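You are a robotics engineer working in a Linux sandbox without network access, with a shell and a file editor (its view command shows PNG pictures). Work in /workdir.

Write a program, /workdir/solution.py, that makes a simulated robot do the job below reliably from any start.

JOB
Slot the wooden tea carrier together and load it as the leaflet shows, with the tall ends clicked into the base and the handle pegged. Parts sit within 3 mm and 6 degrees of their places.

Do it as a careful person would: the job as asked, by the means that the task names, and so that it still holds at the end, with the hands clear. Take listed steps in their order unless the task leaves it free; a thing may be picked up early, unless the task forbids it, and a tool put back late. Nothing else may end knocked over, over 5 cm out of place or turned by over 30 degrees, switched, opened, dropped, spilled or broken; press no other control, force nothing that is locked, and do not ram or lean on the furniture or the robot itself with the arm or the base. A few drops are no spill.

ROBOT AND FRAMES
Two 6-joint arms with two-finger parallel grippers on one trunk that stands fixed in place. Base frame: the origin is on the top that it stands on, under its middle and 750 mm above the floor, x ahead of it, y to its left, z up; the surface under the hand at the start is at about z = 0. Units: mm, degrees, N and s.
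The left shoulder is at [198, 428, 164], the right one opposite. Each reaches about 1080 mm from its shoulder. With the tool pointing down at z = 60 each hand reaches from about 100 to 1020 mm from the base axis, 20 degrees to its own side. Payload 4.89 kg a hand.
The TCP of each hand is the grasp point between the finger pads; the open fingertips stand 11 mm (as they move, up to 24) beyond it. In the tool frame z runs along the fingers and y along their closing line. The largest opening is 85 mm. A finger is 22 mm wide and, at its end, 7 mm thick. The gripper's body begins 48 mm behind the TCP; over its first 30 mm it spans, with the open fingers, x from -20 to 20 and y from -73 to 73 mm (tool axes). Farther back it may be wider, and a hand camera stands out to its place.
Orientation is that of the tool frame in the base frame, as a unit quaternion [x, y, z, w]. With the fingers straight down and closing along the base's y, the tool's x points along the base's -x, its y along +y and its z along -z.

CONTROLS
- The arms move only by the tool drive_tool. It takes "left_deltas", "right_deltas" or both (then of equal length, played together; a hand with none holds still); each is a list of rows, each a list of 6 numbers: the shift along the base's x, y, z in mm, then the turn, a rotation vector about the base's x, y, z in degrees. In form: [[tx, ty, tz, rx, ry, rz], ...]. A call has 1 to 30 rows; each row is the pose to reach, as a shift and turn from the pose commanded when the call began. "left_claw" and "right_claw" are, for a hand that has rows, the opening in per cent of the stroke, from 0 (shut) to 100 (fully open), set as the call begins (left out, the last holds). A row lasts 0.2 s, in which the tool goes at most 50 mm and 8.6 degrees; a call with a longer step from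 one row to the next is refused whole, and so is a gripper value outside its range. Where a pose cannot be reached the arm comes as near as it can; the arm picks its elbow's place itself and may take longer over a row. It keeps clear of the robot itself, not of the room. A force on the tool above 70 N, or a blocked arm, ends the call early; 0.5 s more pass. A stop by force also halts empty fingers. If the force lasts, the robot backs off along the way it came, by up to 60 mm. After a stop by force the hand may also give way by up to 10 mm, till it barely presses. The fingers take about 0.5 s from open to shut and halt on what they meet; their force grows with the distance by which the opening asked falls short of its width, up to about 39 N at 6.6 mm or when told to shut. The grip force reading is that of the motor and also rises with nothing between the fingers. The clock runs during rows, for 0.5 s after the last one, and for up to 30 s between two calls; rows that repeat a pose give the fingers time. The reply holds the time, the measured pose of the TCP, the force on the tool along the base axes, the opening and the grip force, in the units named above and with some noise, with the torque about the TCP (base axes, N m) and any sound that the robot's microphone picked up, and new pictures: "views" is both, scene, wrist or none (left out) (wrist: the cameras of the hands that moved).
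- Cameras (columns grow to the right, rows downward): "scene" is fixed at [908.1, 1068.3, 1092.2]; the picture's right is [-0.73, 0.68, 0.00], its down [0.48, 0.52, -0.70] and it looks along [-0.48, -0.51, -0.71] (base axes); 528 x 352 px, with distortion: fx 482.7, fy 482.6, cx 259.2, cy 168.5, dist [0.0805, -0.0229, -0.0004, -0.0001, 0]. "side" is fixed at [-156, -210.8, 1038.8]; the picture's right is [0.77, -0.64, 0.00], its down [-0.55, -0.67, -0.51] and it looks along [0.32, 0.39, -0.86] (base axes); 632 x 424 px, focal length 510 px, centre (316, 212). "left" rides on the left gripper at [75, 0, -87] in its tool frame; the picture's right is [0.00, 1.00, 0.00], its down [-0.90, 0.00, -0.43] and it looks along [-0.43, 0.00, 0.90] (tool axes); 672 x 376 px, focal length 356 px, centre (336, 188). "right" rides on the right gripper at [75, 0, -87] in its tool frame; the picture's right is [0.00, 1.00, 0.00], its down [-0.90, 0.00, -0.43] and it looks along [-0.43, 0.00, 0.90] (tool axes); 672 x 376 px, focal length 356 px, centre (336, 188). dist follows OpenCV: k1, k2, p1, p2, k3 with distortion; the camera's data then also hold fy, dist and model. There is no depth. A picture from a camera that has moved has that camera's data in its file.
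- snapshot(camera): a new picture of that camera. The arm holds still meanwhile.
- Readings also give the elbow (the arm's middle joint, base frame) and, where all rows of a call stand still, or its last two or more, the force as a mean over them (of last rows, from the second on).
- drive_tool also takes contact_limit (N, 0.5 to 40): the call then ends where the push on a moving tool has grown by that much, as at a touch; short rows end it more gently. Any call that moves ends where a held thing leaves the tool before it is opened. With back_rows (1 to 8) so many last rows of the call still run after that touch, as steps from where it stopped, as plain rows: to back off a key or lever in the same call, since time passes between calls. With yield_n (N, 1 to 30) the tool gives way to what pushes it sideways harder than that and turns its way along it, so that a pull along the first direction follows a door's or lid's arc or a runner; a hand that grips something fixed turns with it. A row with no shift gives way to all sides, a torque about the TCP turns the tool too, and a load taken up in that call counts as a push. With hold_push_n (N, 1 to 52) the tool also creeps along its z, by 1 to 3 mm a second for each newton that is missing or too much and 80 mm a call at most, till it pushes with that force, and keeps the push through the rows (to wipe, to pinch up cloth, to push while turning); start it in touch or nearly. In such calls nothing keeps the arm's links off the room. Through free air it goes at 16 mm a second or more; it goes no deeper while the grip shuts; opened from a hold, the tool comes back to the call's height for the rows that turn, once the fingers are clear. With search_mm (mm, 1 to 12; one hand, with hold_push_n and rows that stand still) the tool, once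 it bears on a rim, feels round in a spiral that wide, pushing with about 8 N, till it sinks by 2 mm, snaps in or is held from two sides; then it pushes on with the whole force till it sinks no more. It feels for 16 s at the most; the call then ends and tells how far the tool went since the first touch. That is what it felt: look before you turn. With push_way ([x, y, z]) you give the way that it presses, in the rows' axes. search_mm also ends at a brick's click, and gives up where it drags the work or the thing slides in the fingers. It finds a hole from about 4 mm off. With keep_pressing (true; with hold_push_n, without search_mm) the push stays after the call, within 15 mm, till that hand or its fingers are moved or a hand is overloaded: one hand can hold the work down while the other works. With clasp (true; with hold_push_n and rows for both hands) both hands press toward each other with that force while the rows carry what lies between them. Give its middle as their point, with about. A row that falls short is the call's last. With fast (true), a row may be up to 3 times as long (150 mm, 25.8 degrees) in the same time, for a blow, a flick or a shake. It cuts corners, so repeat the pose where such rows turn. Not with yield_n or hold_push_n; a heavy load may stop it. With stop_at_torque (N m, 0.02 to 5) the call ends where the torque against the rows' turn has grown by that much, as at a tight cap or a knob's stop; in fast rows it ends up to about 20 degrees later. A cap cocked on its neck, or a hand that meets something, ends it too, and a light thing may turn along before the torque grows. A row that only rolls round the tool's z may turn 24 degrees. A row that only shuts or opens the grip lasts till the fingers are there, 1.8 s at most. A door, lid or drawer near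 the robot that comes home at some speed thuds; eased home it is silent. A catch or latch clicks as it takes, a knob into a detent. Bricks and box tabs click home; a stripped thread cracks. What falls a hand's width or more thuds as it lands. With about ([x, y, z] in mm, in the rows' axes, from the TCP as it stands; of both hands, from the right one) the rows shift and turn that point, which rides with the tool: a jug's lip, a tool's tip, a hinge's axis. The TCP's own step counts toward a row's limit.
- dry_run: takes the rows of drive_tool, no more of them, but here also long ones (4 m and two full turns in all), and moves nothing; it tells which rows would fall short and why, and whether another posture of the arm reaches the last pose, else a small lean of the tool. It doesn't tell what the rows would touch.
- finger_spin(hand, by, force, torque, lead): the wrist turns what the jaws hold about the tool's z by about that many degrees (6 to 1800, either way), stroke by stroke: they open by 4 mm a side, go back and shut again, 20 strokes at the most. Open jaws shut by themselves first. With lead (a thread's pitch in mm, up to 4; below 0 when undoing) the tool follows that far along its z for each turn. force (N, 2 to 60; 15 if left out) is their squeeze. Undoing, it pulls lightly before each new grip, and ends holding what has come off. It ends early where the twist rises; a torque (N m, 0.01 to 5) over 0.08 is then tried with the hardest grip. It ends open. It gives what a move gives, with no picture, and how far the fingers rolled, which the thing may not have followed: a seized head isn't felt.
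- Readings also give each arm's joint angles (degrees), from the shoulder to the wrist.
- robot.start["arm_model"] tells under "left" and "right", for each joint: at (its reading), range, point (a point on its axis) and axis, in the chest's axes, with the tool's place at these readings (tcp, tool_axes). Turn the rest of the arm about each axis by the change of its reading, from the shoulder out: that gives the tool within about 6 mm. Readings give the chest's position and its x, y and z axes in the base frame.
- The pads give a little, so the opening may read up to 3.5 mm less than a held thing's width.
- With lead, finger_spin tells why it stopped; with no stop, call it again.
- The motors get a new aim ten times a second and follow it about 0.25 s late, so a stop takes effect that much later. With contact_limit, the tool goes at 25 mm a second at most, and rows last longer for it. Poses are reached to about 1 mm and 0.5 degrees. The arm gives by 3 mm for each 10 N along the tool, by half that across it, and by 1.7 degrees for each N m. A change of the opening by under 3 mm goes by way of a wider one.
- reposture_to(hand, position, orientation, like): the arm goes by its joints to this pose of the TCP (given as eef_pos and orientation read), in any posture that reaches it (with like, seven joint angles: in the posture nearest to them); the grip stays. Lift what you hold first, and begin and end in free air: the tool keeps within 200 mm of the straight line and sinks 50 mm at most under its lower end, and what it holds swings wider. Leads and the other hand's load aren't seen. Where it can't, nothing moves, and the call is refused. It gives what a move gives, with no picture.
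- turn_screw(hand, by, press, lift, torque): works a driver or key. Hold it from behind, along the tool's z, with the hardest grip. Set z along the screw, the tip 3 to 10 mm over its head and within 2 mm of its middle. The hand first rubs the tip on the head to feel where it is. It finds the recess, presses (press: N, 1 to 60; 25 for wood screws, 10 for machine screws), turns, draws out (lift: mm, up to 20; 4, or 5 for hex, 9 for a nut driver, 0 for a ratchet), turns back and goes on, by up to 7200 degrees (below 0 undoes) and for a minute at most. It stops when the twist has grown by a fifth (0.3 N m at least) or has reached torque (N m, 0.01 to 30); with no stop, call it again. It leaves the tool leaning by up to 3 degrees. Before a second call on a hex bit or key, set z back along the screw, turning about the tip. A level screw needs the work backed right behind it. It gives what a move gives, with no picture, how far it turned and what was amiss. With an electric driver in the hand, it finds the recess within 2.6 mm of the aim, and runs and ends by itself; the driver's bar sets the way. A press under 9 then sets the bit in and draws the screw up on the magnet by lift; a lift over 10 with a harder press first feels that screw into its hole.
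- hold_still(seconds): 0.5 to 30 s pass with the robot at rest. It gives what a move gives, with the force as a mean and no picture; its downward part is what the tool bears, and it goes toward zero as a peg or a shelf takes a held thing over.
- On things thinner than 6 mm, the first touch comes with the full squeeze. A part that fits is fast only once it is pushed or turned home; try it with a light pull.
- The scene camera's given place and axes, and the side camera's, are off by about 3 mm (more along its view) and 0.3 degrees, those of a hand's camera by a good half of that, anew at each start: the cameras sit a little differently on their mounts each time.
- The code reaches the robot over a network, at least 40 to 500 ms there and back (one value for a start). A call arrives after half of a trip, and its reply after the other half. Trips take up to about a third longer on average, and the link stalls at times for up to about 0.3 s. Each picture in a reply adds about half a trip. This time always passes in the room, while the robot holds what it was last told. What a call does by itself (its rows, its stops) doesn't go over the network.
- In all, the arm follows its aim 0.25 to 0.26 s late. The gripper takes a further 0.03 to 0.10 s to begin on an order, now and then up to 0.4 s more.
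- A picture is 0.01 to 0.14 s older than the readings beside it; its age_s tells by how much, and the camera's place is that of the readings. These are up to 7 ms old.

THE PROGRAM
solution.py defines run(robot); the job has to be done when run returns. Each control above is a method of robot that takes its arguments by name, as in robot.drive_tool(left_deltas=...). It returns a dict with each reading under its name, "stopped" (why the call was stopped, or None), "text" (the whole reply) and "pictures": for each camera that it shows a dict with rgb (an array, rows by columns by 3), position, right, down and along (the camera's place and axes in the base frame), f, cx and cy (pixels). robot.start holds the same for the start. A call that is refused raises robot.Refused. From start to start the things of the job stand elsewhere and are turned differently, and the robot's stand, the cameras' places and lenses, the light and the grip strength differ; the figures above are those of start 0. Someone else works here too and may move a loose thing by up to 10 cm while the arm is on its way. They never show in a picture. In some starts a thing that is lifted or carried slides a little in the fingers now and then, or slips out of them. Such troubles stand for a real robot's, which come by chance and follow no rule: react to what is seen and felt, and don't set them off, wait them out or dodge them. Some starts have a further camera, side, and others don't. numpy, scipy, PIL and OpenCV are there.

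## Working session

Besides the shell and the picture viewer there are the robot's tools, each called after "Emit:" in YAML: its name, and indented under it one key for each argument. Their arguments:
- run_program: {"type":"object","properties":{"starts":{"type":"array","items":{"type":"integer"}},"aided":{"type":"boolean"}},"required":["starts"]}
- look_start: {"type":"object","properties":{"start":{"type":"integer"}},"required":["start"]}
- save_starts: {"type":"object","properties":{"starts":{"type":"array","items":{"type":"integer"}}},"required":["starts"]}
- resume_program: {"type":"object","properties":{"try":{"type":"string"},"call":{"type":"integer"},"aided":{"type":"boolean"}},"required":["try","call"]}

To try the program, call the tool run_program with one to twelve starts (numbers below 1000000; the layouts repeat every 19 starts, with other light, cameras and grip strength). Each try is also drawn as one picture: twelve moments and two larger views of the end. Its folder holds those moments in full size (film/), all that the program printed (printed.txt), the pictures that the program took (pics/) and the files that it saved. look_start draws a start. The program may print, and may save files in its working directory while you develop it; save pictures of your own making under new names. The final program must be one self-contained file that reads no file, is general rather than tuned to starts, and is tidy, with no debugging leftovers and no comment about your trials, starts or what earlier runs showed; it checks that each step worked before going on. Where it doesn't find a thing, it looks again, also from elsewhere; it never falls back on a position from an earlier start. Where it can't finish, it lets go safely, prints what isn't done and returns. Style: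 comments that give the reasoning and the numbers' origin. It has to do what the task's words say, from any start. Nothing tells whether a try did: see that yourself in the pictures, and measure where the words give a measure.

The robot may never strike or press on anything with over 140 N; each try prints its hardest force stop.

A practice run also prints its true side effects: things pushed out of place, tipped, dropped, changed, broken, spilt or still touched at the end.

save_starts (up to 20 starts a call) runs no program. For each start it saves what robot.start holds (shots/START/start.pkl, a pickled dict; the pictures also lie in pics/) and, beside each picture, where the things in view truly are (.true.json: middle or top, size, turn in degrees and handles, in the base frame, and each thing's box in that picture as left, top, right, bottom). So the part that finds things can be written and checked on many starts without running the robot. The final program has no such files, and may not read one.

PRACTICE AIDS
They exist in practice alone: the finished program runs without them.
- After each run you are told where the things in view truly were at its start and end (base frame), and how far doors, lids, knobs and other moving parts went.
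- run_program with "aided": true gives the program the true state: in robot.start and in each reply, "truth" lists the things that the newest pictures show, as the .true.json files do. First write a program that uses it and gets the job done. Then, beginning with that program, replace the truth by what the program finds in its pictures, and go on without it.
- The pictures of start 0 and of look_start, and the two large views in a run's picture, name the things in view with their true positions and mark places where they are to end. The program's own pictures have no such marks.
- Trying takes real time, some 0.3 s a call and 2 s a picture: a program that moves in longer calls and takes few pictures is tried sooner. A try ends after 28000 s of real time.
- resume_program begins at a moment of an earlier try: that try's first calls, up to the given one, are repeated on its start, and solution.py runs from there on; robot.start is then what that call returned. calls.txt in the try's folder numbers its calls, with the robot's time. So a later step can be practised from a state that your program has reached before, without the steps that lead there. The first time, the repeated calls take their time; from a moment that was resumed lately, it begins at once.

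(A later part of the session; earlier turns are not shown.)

```bash
cd /workdir && cat src/h_job.py; cat dev/k1.py dev/fake.py dev/state.py dev/x4.py build.sh blob.sh
```

```text
# ---------------------------------------------------------------------------------------------
# The job
# ---------------------------------------------------------------------------------------------

CELL_X, CELL_Y = 76.0, 37.0  # the middles of the cells between the boards
BAR_LEVEL = GROOVE_FLOOR + WINDOW - 8  # the windows' sill
CARRIER_TOP = GROOVE_FLOOR + 134
ORDER = [TALL_END] * 2 + [CROSS] * 2 + [CENTRE] + [RAIL] * 2 + [BAR] + [PEG] * 2 + [CUP] * 4 + [POT, CREAMER, LID]
CROCKERY = CUP, POT, CREAMER, LID
PUSH = {TALL_END: 16, CROSS: 8, CENTRE: 10, RAIL: 10, PEG: 12, LID: 3}  # the catch takes at 9 N


def places_for(shape, carrier):
    """The places of a kind of part, as the leaflet shows them. Each way starts where the part
    is still some 10 mm clear of everything, for it to be measured there."""
    base = carrier[0]

    def host(kind):
        return next(thing for thing in carrier if thing.shape is kind)

    def from_above(on, at, *heights):
        return Place(shape, on, at, [height * Z for height in heights])

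    def past_bar(x, y, foot, height, yaw=0):
        """A 55 mm thing would graze the bar, so it keeps 4 mm further out till it is below."""
        under, out = BAR_LEVEL - 4 - foot - height, 4 * np.sign(y)
        return Place(shape, base, pose(x, y, foot, yaw),
                     [(0, out, CARRIER_TOP + 10 - foot), (0, out, under), (0, 0, under - 3)])

    far = 1 if base.pose[0, 1] > 0 else -1  # the side of the carrier away from the robot
    if shape in (TALL_END, CROSS):
        groove = END_GROOVE if shape is TALL_END else CROSS_GROOVE
        return [from_above(base, pose(x, 0, GROOVE_FLOOR, 90), 24, 15) for x in (-groove, groove)]
    if shape is CENTRE:  # it has 2 mm of room at either end between the tall ends
        return [from_above(base, pose(0, 0, BASE_TOP), CARRIER_TOP + 12 - BASE_TOP, 46)]
    if shape is RAIL:
        return [from_above(base, pose(0, y, BASE_TOP), 56, 46) for y in (-RAIL_NOTCH, RAIL_NOTCH)]
    if shape is BAR:  # from either end
        return [Place(shape, base, pose(0, 0, BAR_LEVEL + 1), [(282 * end, 0, 0)]) for end in (-1, 1)]
    if shape is PEG:
        return [from_above(host(BAR), pose(x, 0, 14 - PEG_SHAFT), 46) for x in (-PEG_HOLE, PEG_HOLE)]
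    if shape is CUP:
        return [past_bar(x, y, BASE_TOP, 68) for x in (-CELL_X, CELL_X) for y in (-CELL_Y, CELL_Y)]
    if shape is POT:
        return [past_bar(0, far * CELL_Y, BASE_TOP, 58)]
    if shape is CREAMER:  # the spout points outward
        return [past_bar(0, -far * CELL_Y, BASE_TOP, 42, -90 * far)]
    return [past_bar(*apply(inv(base.pose), host(POT).pose[:3, 3])[:2], BASE_TOP + 58 - 4, 10)]


class Job:
    def __init__(self, rig):
        self.rig, self.eyes, self.robot = rig, Eyes(rig), rig.robot

    @property
    def carrier(self):
        return next(thing for thing in self.rig.things if thing.shape is BASE).group

    def loose(self, shape):
        return [thing for thing in self.rig.things if thing.shape is shape and thing not in self.carrier]

    def free_places(self, shape):
        return [place for place in places_for(shape, self.carrier) if not any(
            thing.shape is shape and norm(thing.pose[:2, 3] - place.poses(HERE)[-1][:2, 3]) < 25
            for thing in self.carrier)]

    # --- taking ---

    def locate(self, arm, thing):
        """Looks at a loose thing from where the hand is. Returns whether it is still there."""
        views = [self.eyes.look(arm)]
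        if not self.eyes.confirm(thing.group, views):
            return False
        if len(thing.group) > 1:  # a board has some play in its rack
            fit(views, [Body([thing], [0.3, 0.3, 0, 1, 0, 0.2])], self.rig.things)
        return True

    def take(self, plan):
        rig, arm, thing, grip = self.rig, plan.arm, plan.thing, plan.grip
        runs = plan.taking(rig.things)
        rig.open(arm, grip.come)
        rig.travel(arm, runs[0].poses[0], runs)
        if not self.locate(arm, thing):
            raise Trouble("moved")
        tool = plan.taking(rig.things)[0].poses[-1]
        tips = apply(tool, (0, 0, fingertip(grip.come)))[2]
        above = apply(thing.pose, thing.shape.high * Z)[2] + 10 - tips
        rig.line(arm, moved(tool, max(arm.tool[2, 3] - tool[2, 3], above) * Z), moved(tool, above * Z))
        if not self.locate(arm, thing):
            raise Trouble("moved")
        down, up = plan.taking(rig.things)
        tool = down.poses[-1]
        rig.settle(arm, moved(tool, above * Z), within=0.8)
        if rig.feel(arm, moved(arm.aim, -above * Z), 5):
            raise Trouble("touched")
        rig.drive(arm, [arm.aim], 0)
        hold = inv(arm.tool) @ thing.pose
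        print("hold off", untwist(hold @ plan.turn_in @ grip.tool), arm.gap)
        if not -4 < arm.gap - grip.width < 4:
            raise Trouble("gap")
        thing.group.remove(thing)
        thing.group = [thing]
        # The pads centre the thing and square it to themselves; the rest stays as it was seen.
        off = untwist(hold @ plan.turn_in @ grip.tool) * (1, 0, 1, 0, 1, 0)
        arm.held, arm.grip = thing, twist(off) @ inv(grip.tool)
        rig.line(arm, moved(arm.aim, 20 * Z), speed=12)
        rig.line(arm, up.poses[-1])

    # --- placing ---

    def side_view(self, plan):
        """The other hand's picture of the held part and its joint. The holding hand's own camera
        lies in the plane in which a part can slide between the pads, and sees little of that."""
        arm, thing = plan.arm, plan.thing
        corners = itertools.product(*zip(thing.shape.low, thing.shape.high))
        points = np.vstack([apply(thing.pose, list(corners)), apply(plan.goal, thing.shape.middle)])
        if thing.shape is BAR:  # its leading half and the carrier's near half
            start = plan.place.poses(plan.turn_out)[0]
            points = apply(start, [(x, y, z) for x in (0, 260) for y in (-40, 40) for z in (-60, 20)])
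        across = np.degrees(np.arctan2(arm.tool[1, 1], arm.tool[0, 1]))
        distances = (200, 250, 320) if thing.shape is PEG else (280, 340, 400)
        return self.eyes.view_of([self.rig.other(arm)], points, distances, (35, 45, 55),
                                 (across, across + 180), [thing], plan.putting(arm.grip))

    def measure(self, plan, views):
        """Fits the carrier and the held part together to views of both."""
        things, arm, held, host = self.rig.things, plan.arm, plan.thing, plan.place.host
        base = self.carrier[0]
        Body(self.carrier, [1] * 6).place(pose(*base.pose[:2, 3], 0, yaw_of(base.pose)))
        carrier = Body([thing for thing in self.carrier if not thing.shape.round and thing.shape is not BAR],
                       [4, 4, 1, 0.1, 0.1, 2])
        riders = [(thing, inv(carrier.frame) @ thing.pose) for thing in self.carrier if thing not in carrier.members]
        play = 1.5 if held.shape.round else 0.15
        slide = 0.2 if held.shape is PEG else 3
        part = Body([held], [slide, play, slide, 0.15, slide, 0.15], arm.tool)
        fit(views, [carrier], things, self.rig.other(arm), (3, 2))
        if held.shape is not PEG:
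            find_in_hand(views, part, things)
        fit(views, [carrier, part], things, self.rig.other(arm))
        for thing, offset in riders:
            thing.pose = carrier.frame @ offset
        if host.shape is BAR:
            fit(views, [Body([host], [3, 1, 0.3, 0.1, 0.1, 0.3])], things)
        print("  part", untwist(inv(arm.tool) @ part.frame).round(1), round(support(views, [held], things), 2))
        arm.grip = inv(arm.tool) @ held.pose

    def lower(self, plan):
        """Lowers the held part into its place by feel. Returns whether it got home."""
        rig, arm, shape = self.rig, plan.arm, plan.thing.shape
        *way, home = plan.putting(arm.grip)[0].poses[1:]
        foot, down = arm.grip[:3, 3], [0, 0, -1]

        def short():
            return plan.thing.pose[2, 3] - plan.goal[2, 3]

        if shape in (CENTRE, *CROCKERY):
            rig.settle(arm, way[0], foot, 0.8)
        for tool in way[1:]:
            if rig.feel(arm, tool, 2.5):
                return False
        rig.settle(arm, way[-1], foot, 0.4 if shape in PUSH else 0.8)
        rig.heard.clear()
        touched = rig.feel(arm, moved(arm.aim, -(short() + 5) * Z), 5 if shape in PUSH else 3, 2)
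        print("  touch", touched, pp(inv(plan.goal) @ plan.thing.pose), rig.heard)
        if shape in PUSH and short() > 2.5:
            rig.drive(arm, [arm.aim] * 2, hold_push_n=PUSH[shape], push_way=down, search_mm=3)
        elif shape in PUSH:
            rig.drive(arm, [arm.aim] * 5, hold_push_n=PUSH[shape], push_way=down)
        print("  pushed", pp(inv(plan.goal) @ plan.thing.pose), rig.heard)
        return short() < 3.5 and tilt_of(inv(plan.goal) @ plan.thing.pose) < 1.5

    def slide(self, plan):
        """Slides the bar on by one stage: into the first window, up to the second, into that, or
        home. A miss would push the light carrier along unfelt, so each stage is looked at."""
        rig, arm = self.rig, plan.arm
        start, home = plan.putting(arm.grip)[0].poses[1:]
        way = unit(home[:3, 3] - start[:3, 3])
        short = (plan.goal[:3, 3] - plan.thing.pose[:3, 3]) @ way
        print("  bar", pp(inv(plan.goal) @ plan.thing.pose), arm.force)
        for face in (267, 39):  # how short it is when its tip meets a tall end
            if abs(short - face) < 4:
                rig.feel(arm, moved(arm.aim, (short - face - 12) * way), 5)
                short = face + 12
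        if short > 267 or 39 < short < 60:
            rig.settle(arm, moved(home, -short * way), apply(arm.grip, (149, 0, 7)))
        stop = next((stop for stop in (255, 51, 28) if stop < short - 6), 0)
        return not rig.feel(arm, moved(arm.aim, (short - stop) * way), 5, 6) and stop == 0

    def peg(self, plan):
        rig, arm = self.rig, plan.arm
        start, home = plan.putting(arm.grip)[0].poses[1:]
        along, height = unit(home[:3, 0] * (1, 1, 0)), start[2, 3] - home[2, 3]
        for shift in (0, 3.5, -3.5, 7, -7):
            above = moved(home, shift * along + height * Z)
            if not rig.feel(arm, above, 3):
                rig.settle(arm, above, arm.grip[:3, 3], 0.6)
                rig.feel(arm, moved(arm.aim, -(height + 8) * Z), 3, 2)
            short = arm.tool[2, 3] - home[2, 3]
            print("  hop", shift, round(short, 1), arm.force)
            if short < 12:
                return True
            height = short + 4
            rig.line(arm, moved(arm.aim, 4 * Z))
        return False

    def put(self, plan):
        rig, arm, thing = self.rig, plan.arm, plan.thing
        runs = plan.putting(arm.grip)
        rig.travel(arm, runs[0].poses[0], runs)
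        observer = self.side_view(plan) if thing.shape is BAR else None
        if not self.eyes.confirm(self.carrier, [observer or self.eyes.look(arm)]):
            raise Trouble("carrier moved")
        for attempt in range(10 if thing.shape is BAR else 4):
            if thing.shape is not BAR or attempt == 0:
                rig.line(arm, plan.putting(arm.grip)[0].poses[1], speed=20)
            views = [self.eyes.look(arm)]
            if thing.shape not in (PEG, *CROCKERY):
                observer = self.eyes.look(observer.arm) if observer else self.side_view(plan)
                views += [observer] if observer else []
            self.measure(plan, views)
            for k, v in enumerate(views): shot(v, self.carrier + [thing], rig.things, f'm{self.robot.n}_{k}')
            if {BAR: self.slide, PEG: self.peg}.get(thing.shape, self.lower)(plan):
                break
        else:
            raise Trouble(f"the {thing.name} does not go into its place")
        rig.open(arm, plan.grip.go)
        arm.held, thing.group = None, self.carrier
        thing.group.append(thing)
        rig.line(arm, moved(arm.aim, 30 * Z), speed=10)
        rig.line(arm, lifted(arm.aim, arm.gap))
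        thing.pose = plan.goal
        views = [self.eyes.look(a) for a in [arm] + ([observer.arm] if observer else [])]
        self.check(thing, views, arm)
        print("  sits", pp(inv(plan.goal) @ thing.pose), round(support(views, [thing], rig.things), 2))
        for k, v in enumerate(views): shot(v, self.carrier, rig.things, f'c{self.robot.n}_{k}')

    def check(self, thing, views, arm):
        things = self.rig.things
        carrier = Body([t for t in self.carrier if t is not thing], [4, 4, 1, 0.1, 0.1, 2])
        part = Body([thing], [3, 3, 3, 3, 3, 3])
        fit(views, [carrier, part], things, self.rig.other(arm), (3, 2, 1, 0.5))
"whole job on the kinematic stand-in, with seeing and feeling left out"
import warnings; warnings.simplefilter('ignore')
exec(open('/workdir/dev/vt.py').read()); exec(open('/workdir/dev/fake.py').read())
def shot(*a): pass
class KinEyes(Eyes):
    def look(s,arm):
        s.robot.pics+=1
        return Sight(arm,s.rig.other(arm),arm.tool,arm.q,s.robot.start['pictures'][arm.name])
    def confirm(s,*a,**k): return True
def fit(*a,**k): pass
def support(*a,**k): return 1
class KinJob(Job):
    def measure(s,*a): pass
    def check(s,*a): pass
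    def lower(s,plan): s.rig.line(plan.arm,plan.putting(plan.arm.grip)[0].poses[-1]); return True
    slide=peg=lower
_print=print
def print(*a,**k): pass
for n in map(int,sys.argv[1:]):
    rb=KinRobot(n); rig=Rig(rb); rig.things=layout(n); job=KinJob(rig); job.eyes=KinEyes(rig)
    for a in rig.arms: rig.line(a,moved(a.tool,(420-a.tool[2,3])*Z))
    out=[]; t0=time.time(); tp=0
    for sh in ORDER:
        t=time.time(); loose,places=job.loose(sh),job.free_places(sh); p=choose(rig,loose,places); tp+=time.time()-t
        try:
            if p is None: raise Trouble('no plan')
            rb.width=p.grip.width; job.take(p); job.put(p); out.append(f'{sh.name[:3]}:{p.arm.name[0]}{p.cost:.0f}')
        except Trouble as e:
            out.append(f'<<{sh.name.upper()}: {e}>>'); u=p.thing if p else loose[0]; u.pose=(p.place if p else places[0]).poses(HERE)[-1]
            for a in rig.arms: a.held=None
            if u in u.group: u.group.remove(u)
            job.carrier.append(u); u.group=job.carrier
    _print(n,f'{time.time()-t0:.0f}s plan {tp:.0f}s calls {rb.calls} rows {rb.rows} pics {rb.pics}',' '.join(out),flush=True)
class KinRobot:
    "kinematic stand-in: rows are reached exactly; pictures are blank"
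    class Refused(Exception): pass
    def __init__(s,n):
        s.start=load(f'/workdir/shots/{n}/start.pkl'); s.rig=Rig(s); s.state=dict(s.start); s.n=s.calls=0; s.rows=0; s.pics=0
    def drive_tool(s,**k):
        s.calls+=1
        for a in s.rig.arms:
            rows=k.get(a.name+'_deltas')
            if rows:
                R=np.array([[0]*6]+rows); d=np.array([delta(twist(p),twist(q)) for p,q in zip(R,R[1:])])
                assert len(rows)<=30 and norm(d[:,:3]).max()<=50 and norm(d[:,3:]).max()<=8.6,(len(rows),norm(d[:,:3]).max(),norm(d[:,3:]).max())
                s.rows+=len(rows)
                T=twist(np.array(rows[-1])); T[:3,:3]=T[:3,:3]@a.aim[:3,:3]; T[:3,3]+=a.aim[:3,3]; a.aim=T
                q=a.solve(T)[0]; assert not np.isnan(q[0]),T
                s.state[a.name+'_eef_pos']=T[:3,3].tolist(); s.state[a.name+'_orientation']=Rotation.from_matrix(T[:3,:3]).as_quat(); s.state[a.name+'_joint angles']=np.insert(q,2,0)
                if a.name+'_claw' in k: s.state[a.name+'_finger_gap']=k[a.name+'_claw']*.85 or s.width
        return dict(s.state,stopped=None,text='')
    def snapshot(s,camera):
        s.pics+=1
        a=[a for a in s.rig.arms if a.name==camera][0]; C=a.aim@a.lens
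        return dict(pictures={camera:dict(s.start['pictures'][camera],right=C[:3,0],down=C[:3,1],along=C[:3,2],position=C[:3,3])})


import pickle, time, base64, zlib
SHAPES = {s.name: s for s in (BASE, TALL_END, CROSS, CENTRE, RAIL, BAR, LEAFLET, END_RACK, RAIL_RACK, BAR_RACK, PEG, CUP, POT, CREAMER, LID)}
def pp(T): return np.r_[T[:3,3],Rotation.from_matrix(T[:3,:3]).as_euler('ZYX',degrees=True)].round(2)
np.set_printoptions(precision=2, suppress=True, linewidth=170)
class Counting:
    "counts the calls, so that a state can be saved under the number of the call"
    def __init__(s, robot, n=0): s.r, s.n, s.start, s.Refused, s.log = robot, n, robot.start, robot.Refused, False
    def __getattr__(s, name):
        f = getattr(s.r, name)
        def call(**k):
            out = f(**k); s.n += 1; s.last = out
            if s.log and name != 'snapshot':
                a = 'left' if 'left_deltas' in k else 'right'
                print(f'   #{s.n}', {q: v for q, v in k.items() if 'deltas' not in q}, a[0], np.array(out[a + '_eef_pos']), 'F', np.array(out[a + '_force']), 'M', np.array(out[a + '_wrist_torque']), 'gap', out[a + '_finger_gap'], out['stopped'] or '', out.get('sound', ''))
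            return out
        return call
def save_state(rig, tag=''):
    T = rig.things
    d = dict(things=[(t.name, t.pose, [T.index(g) for g in t.group]) for t in T],
             arms=[dict(aim=a.aim, eye=a.eye, level=a.level, lens=a.lens, grip=a.grip, held=T.index(a.held) if a.held else None) for a in rig.arms],
             pictures={k: {q: v for q, v in p.items() if q != 'rgb'} for k, p in rig.robot.start['pictures'].items()})
    pickle.dump(d, open(f'state_{rig.robot.n}.pkl', 'wb')); print(f'[state {rig.robot.n} {tag}]')
def load_state(robot, blob):
    d = pickle.loads(zlib.decompress(base64.b64decode(blob)))
    pics = {k: dict(p, rgb=np.zeros((376, 672, 3), np.uint8)) for k, p in d['pictures'].items()}
    robot.start = dict(robot.start, pictures=pics)
    rig = Rig(robot)
    rig.things = [Thing(SHAPES[n], p) for n, p, g in d['things']]
    groups = {}
    for t, (n, p, g) in zip(rig.things, d['things']): t.group = groups.setdefault(tuple(g), [rig.things[i] for i in g])
    for a, e in zip(rig.arms, d['arms']):
        a.aim, a.eye, a.level, a.lens, a.grip = e['aim'], e['eye'], e['level'], e['lens'], e['grip']
        a.held = None if e['held'] is None else rig.things[e['held']]
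    rig.read(robot.start)
    return rig
def shot(view, members, things, name, s=2):
    im = cv2.resize(view.rgb[:, :, ::-1], None, fx=s, fy=s, interpolation=cv2.INTER_CUBIC)
    P, _, _ = edges_in(view, list(members), things)
    for p in (view.project(P) + .5) * s - .5: cv2.circle(im, tuple(np.round(p * 8).astype(int)), 6, (0, 255, 0), -1, cv2.LINE_AA, 3)
    cv2.imwrite(name + '.jpg', im[::-1, ::-1])

def run(robot):
    robot = Counting(robot, CALL); rig = load_state(robot, BLOB); job = Job(rig)
    try:
      for shape in ORDER[len(job.carrier) - 1:STOP]:
        t = time.time()
        plan = choose(rig, job.loose(shape), job.free_places(shape))
        print(shape.name, plan.arm.name, round(plan.cost), pp(plan.grip.tool), 'planned in', round(time.time() - t))
        job.take(plan); job.put(plan); save_state(rig, str(round(time.time() - t)))
    except Trouble as e:
        print('TROUBLE', e, robot.last['text']); save_state(rig)
#!/bin/bash
# usage: build.sh [dev files...]
cd /workdir && cat src/*.py "$@" > solution.py && python3 -m py_compile solution.py && wc -l solution.py
#!/bin/bash
# usage: blob.sh runs/NNN_startK CALL  -> dev/blob.py
python3 -c "
import base64,zlib,sys
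print('\nBLOB=%r\nCALL=%s\n'%(base64.b64encode(zlib.compress(open('$1/state_$2.pkl','rb').read())).decode(),$2))" > /workdir/dev/blob.py
```

```bash
cd /workdir; cat dev/vt.py; cat dev/replay.py; ls runs | tail -5
```

```text
## 22 Dec 13:10
src: a_geometry b_arms c_motion d_vision e_find f_eyes g_plan h_job. Survey+calibrate works on real sim (run 011, state_41.pkl). shots/N/found.pkl = found layout (dev/vt.py layout(n)); dev/p1.py = offline plan check.
dev/state.py: Counting, save_state, load_state, shot; ./blob.sh runs/X CALL -> dev/blob.py (BLOB, CALL) for resume.
Offline infeasible so far: creamer turn (1,15), bar corridor (8,13), lying peg (8), near-base things (8 creamer,10 lid,11 bar+peg,13 peg,17 pot)
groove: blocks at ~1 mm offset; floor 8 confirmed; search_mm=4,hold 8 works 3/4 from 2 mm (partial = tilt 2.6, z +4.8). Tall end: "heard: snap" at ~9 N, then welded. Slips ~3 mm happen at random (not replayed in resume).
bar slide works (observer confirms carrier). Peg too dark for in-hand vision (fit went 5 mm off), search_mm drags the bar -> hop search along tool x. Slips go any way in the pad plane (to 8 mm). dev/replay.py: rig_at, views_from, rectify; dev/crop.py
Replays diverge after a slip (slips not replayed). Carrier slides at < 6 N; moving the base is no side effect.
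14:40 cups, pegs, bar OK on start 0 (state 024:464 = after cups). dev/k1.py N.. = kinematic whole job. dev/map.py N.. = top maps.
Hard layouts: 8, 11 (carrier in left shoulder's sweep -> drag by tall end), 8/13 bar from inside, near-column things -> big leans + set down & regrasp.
import sys, glob, pickle, time
src=''.join(open(f).read() for f in sorted(glob.glob('/workdir/src/*.py')))
exec(src)
np.set_printoptions(precision=2, suppress=True, linewidth=170)
def load(f): return pickle.load(open(f,'rb'))
class FakeRobot:
    def __init__(s,n=0): s.start=load(f'/workdir/shots/{n}/start.pkl')
    class Refused(Exception): pass
def view_of(f, rig):
    d=load(f); rig.read(d['read']); p=d['pic']
    arm=min(rig.arms,key=lambda a:norm(a.tool[:3,3]-p['position']))
    arm.tool=moved(camera_pose(p)@inv(arm.lens),arm.level*Z)
    return View(arm,rig.other(arm),p)
SH={'grooved base':BASE,'tall end':TALL_END,'cross board':CROSS,'centre board':CENTRE,'side rail':RAIL,'handle bar':BAR,'locking peg':PEG,'flowered tea cup':CUP,'steel creamer':CREAMER,'blue sugar pot':POT,'blue pot lid':LID}
def draw(view, members, things=(), s=2, crop=None, gain=1.0):
    im=(255*(view.rgb[:,:,::-1]/255.)**(1/gain)).astype(np.uint8)
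    im=cv2.resize(im,None,fx=s,fy=s,interpolation=cv2.INTER_CUBIC)
    P,T,E=edges_in(view,list(members),things)
    uv=(view.project(P)+.5)*s-.5
    for p in uv: cv2.circle(im,tuple(np.round(p*8).astype(int)),6,(0,255,0),-1,cv2.LINE_AA,3)
    if crop is not None and len(uv):
        a=np.maximum(uv.min(0)-crop*s,0).astype(int); b=(uv.max(0)+crop*s).astype(int); im=im[a[1]:b[1],a[0]:b[0]]
    return np.ascontiguousarray(im[::-1,::-1])
def sheet(ims,name,width=1600):
    rows=[];row=[];w=0
    for i in ims:
        if row and w+i.shape[1]>width: rows.append(row);row=[];w=0
        row.append(i);w+=i.shape[1]+3
    rows.append(row)
    rows=[np.hstack([np.pad(i,((0,max(j.shape[0] for j in r)-i.shape[0]+3),(0,3),(0,0))) for i in r]) for r in rows]
    W=max(r.shape[1] for r in rows)
    cv2.imwrite(f'/workdir/v/{name}.png',np.vstack([np.pad(r,((0,0),(0,W-r.shape[1]),(0,0))) for r in rows]))
def pp(T): return np.r_[T[:3,3],Rotation.from_matrix(T[:3,:3]).as_euler('ZYX',degrees=True)]
exec(open('/workdir/dev/truth.py').read())
def pic_of(png):
    p=json.load(open(png[:-4]+'.json')); p=p.get('camera',p); p={k:np.array(v) if isinstance(v,list) else v for k,v in p.items()}
    p['rgb']=cv2.imread(png)[:,:,::-1].copy(); return p
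def survey_of(n):
    d=sorted(glob.glob(f'/workdir/runs/007_start{n}')+glob.glob(f'/workdir/runs/010_start{n}'))[-1]
    rb=FakeRobot(n); rig=Rig(rb); views=[]
    for a in rig.arms: a.tool=moved(a.tool,(420-a.tool[2,3])*Z); a.q=a.solve(a.tool)[0]
    for f in sorted(glob.glob(d+'/pics/*.png')):
        if '/000_' in f: continue
        arm=[a for a in rig.arms if a.name in f.split('/')[-1]][0]
        p=dict(rb.start['pictures'][arm.name]); p.update(pic_of(f))
        arm.tool=camera_pose(p)@inv(arm.lens); arm.q=arm.solve(arm.tool)[0]
        views.append(View(arm,rig.other(arm),p))
    return rig,views
def layout(n):
    "the things of a layout, from the survey's finds"
    KN={k.shape.name:k for k in KITS}; things=[]
    for name,T in load(f'/workdir/shots/{n}/found.pkl'):
        if name=='creamer': T=[t for t in kit_from_truth(truth_of(n)) if t.shape is CREAMER][0].pose
        things+=[Thing(LEAFLET,T)] if name=='leaflet' else KN[name].at(T)
    return things
import warnings; warnings.simplefilter('ignore')
exec(open('/workdir/dev/vt.py').read()); _pp=pp
exec(open('/workdir/dev/state.py').read())
def rig_at(run, call, n=0):
    return load_state(FakeRobot(n), base64.b64encode(zlib.compress(open(f'/workdir/runs/{run}/state_{call}.pkl','rb').read())))
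def views_from(rig, run, names, gaps):
    "views for pictures like '357_left'; both arms are put where these pictures were taken"
    pics=[]
    for nm,g in zip(names,gaps):
        arm=[a for a in rig.arms if a.name in nm][0]
        p=dict(rig.robot.start['pictures'][arm.name]); p.update(pic_of(f'/workdir/runs/{run}/pics/{nm}.png'))
        arm.tool=moved(camera_pose(p)@inv(arm.lens),arm.level*Z); arm.q=arm.solve(arm.tool)[0]; arm.gap=g; pics.append((arm,p))
    return [View(a,rig.other(a),p) for a,p in pics]
def rectify(view, frame, xs, zs, gain=1.8, s=12):
    "the picture redrawn on the x-z plane of a frame, with a mm grid"
    X_,Z_=np.meshgrid(np.arange(xs[0],xs[1],1/s),np.arange(zs[1],zs[0],-1/s))
    P=apply(frame,np.stack([X_,0*X_,Z_],-1)); im=cv2.remap(view.rgb[:,:,::-1].copy(),view.project(P).astype(np.float32),None,cv2.INTER_CUBIC)
    im=(255*(im/255.)**(1/gain)).astype(np.uint8)
    for x in range(int(np.ceil(xs[0]/5))*5,int(xs[1]),5): cv2.putText(im,str(x),(int((x-xs[0])*s),12),0,.35,(0,255,255)); im[::4,int((x-xs[0])*s)]=(0,255,0)
    for z in range(int(np.ceil(zs[0]/5))*5+5,int(zs[1]),5): cv2.putText(im,str(z),(0,int((zs[1]-z)*s)),0,.35,(0,255,255)); im[int((zs[1]-z)*s),::4]=(0,255,0)
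    return im
020_start0
021_start0
022_start0
023_start0
024_start0
```

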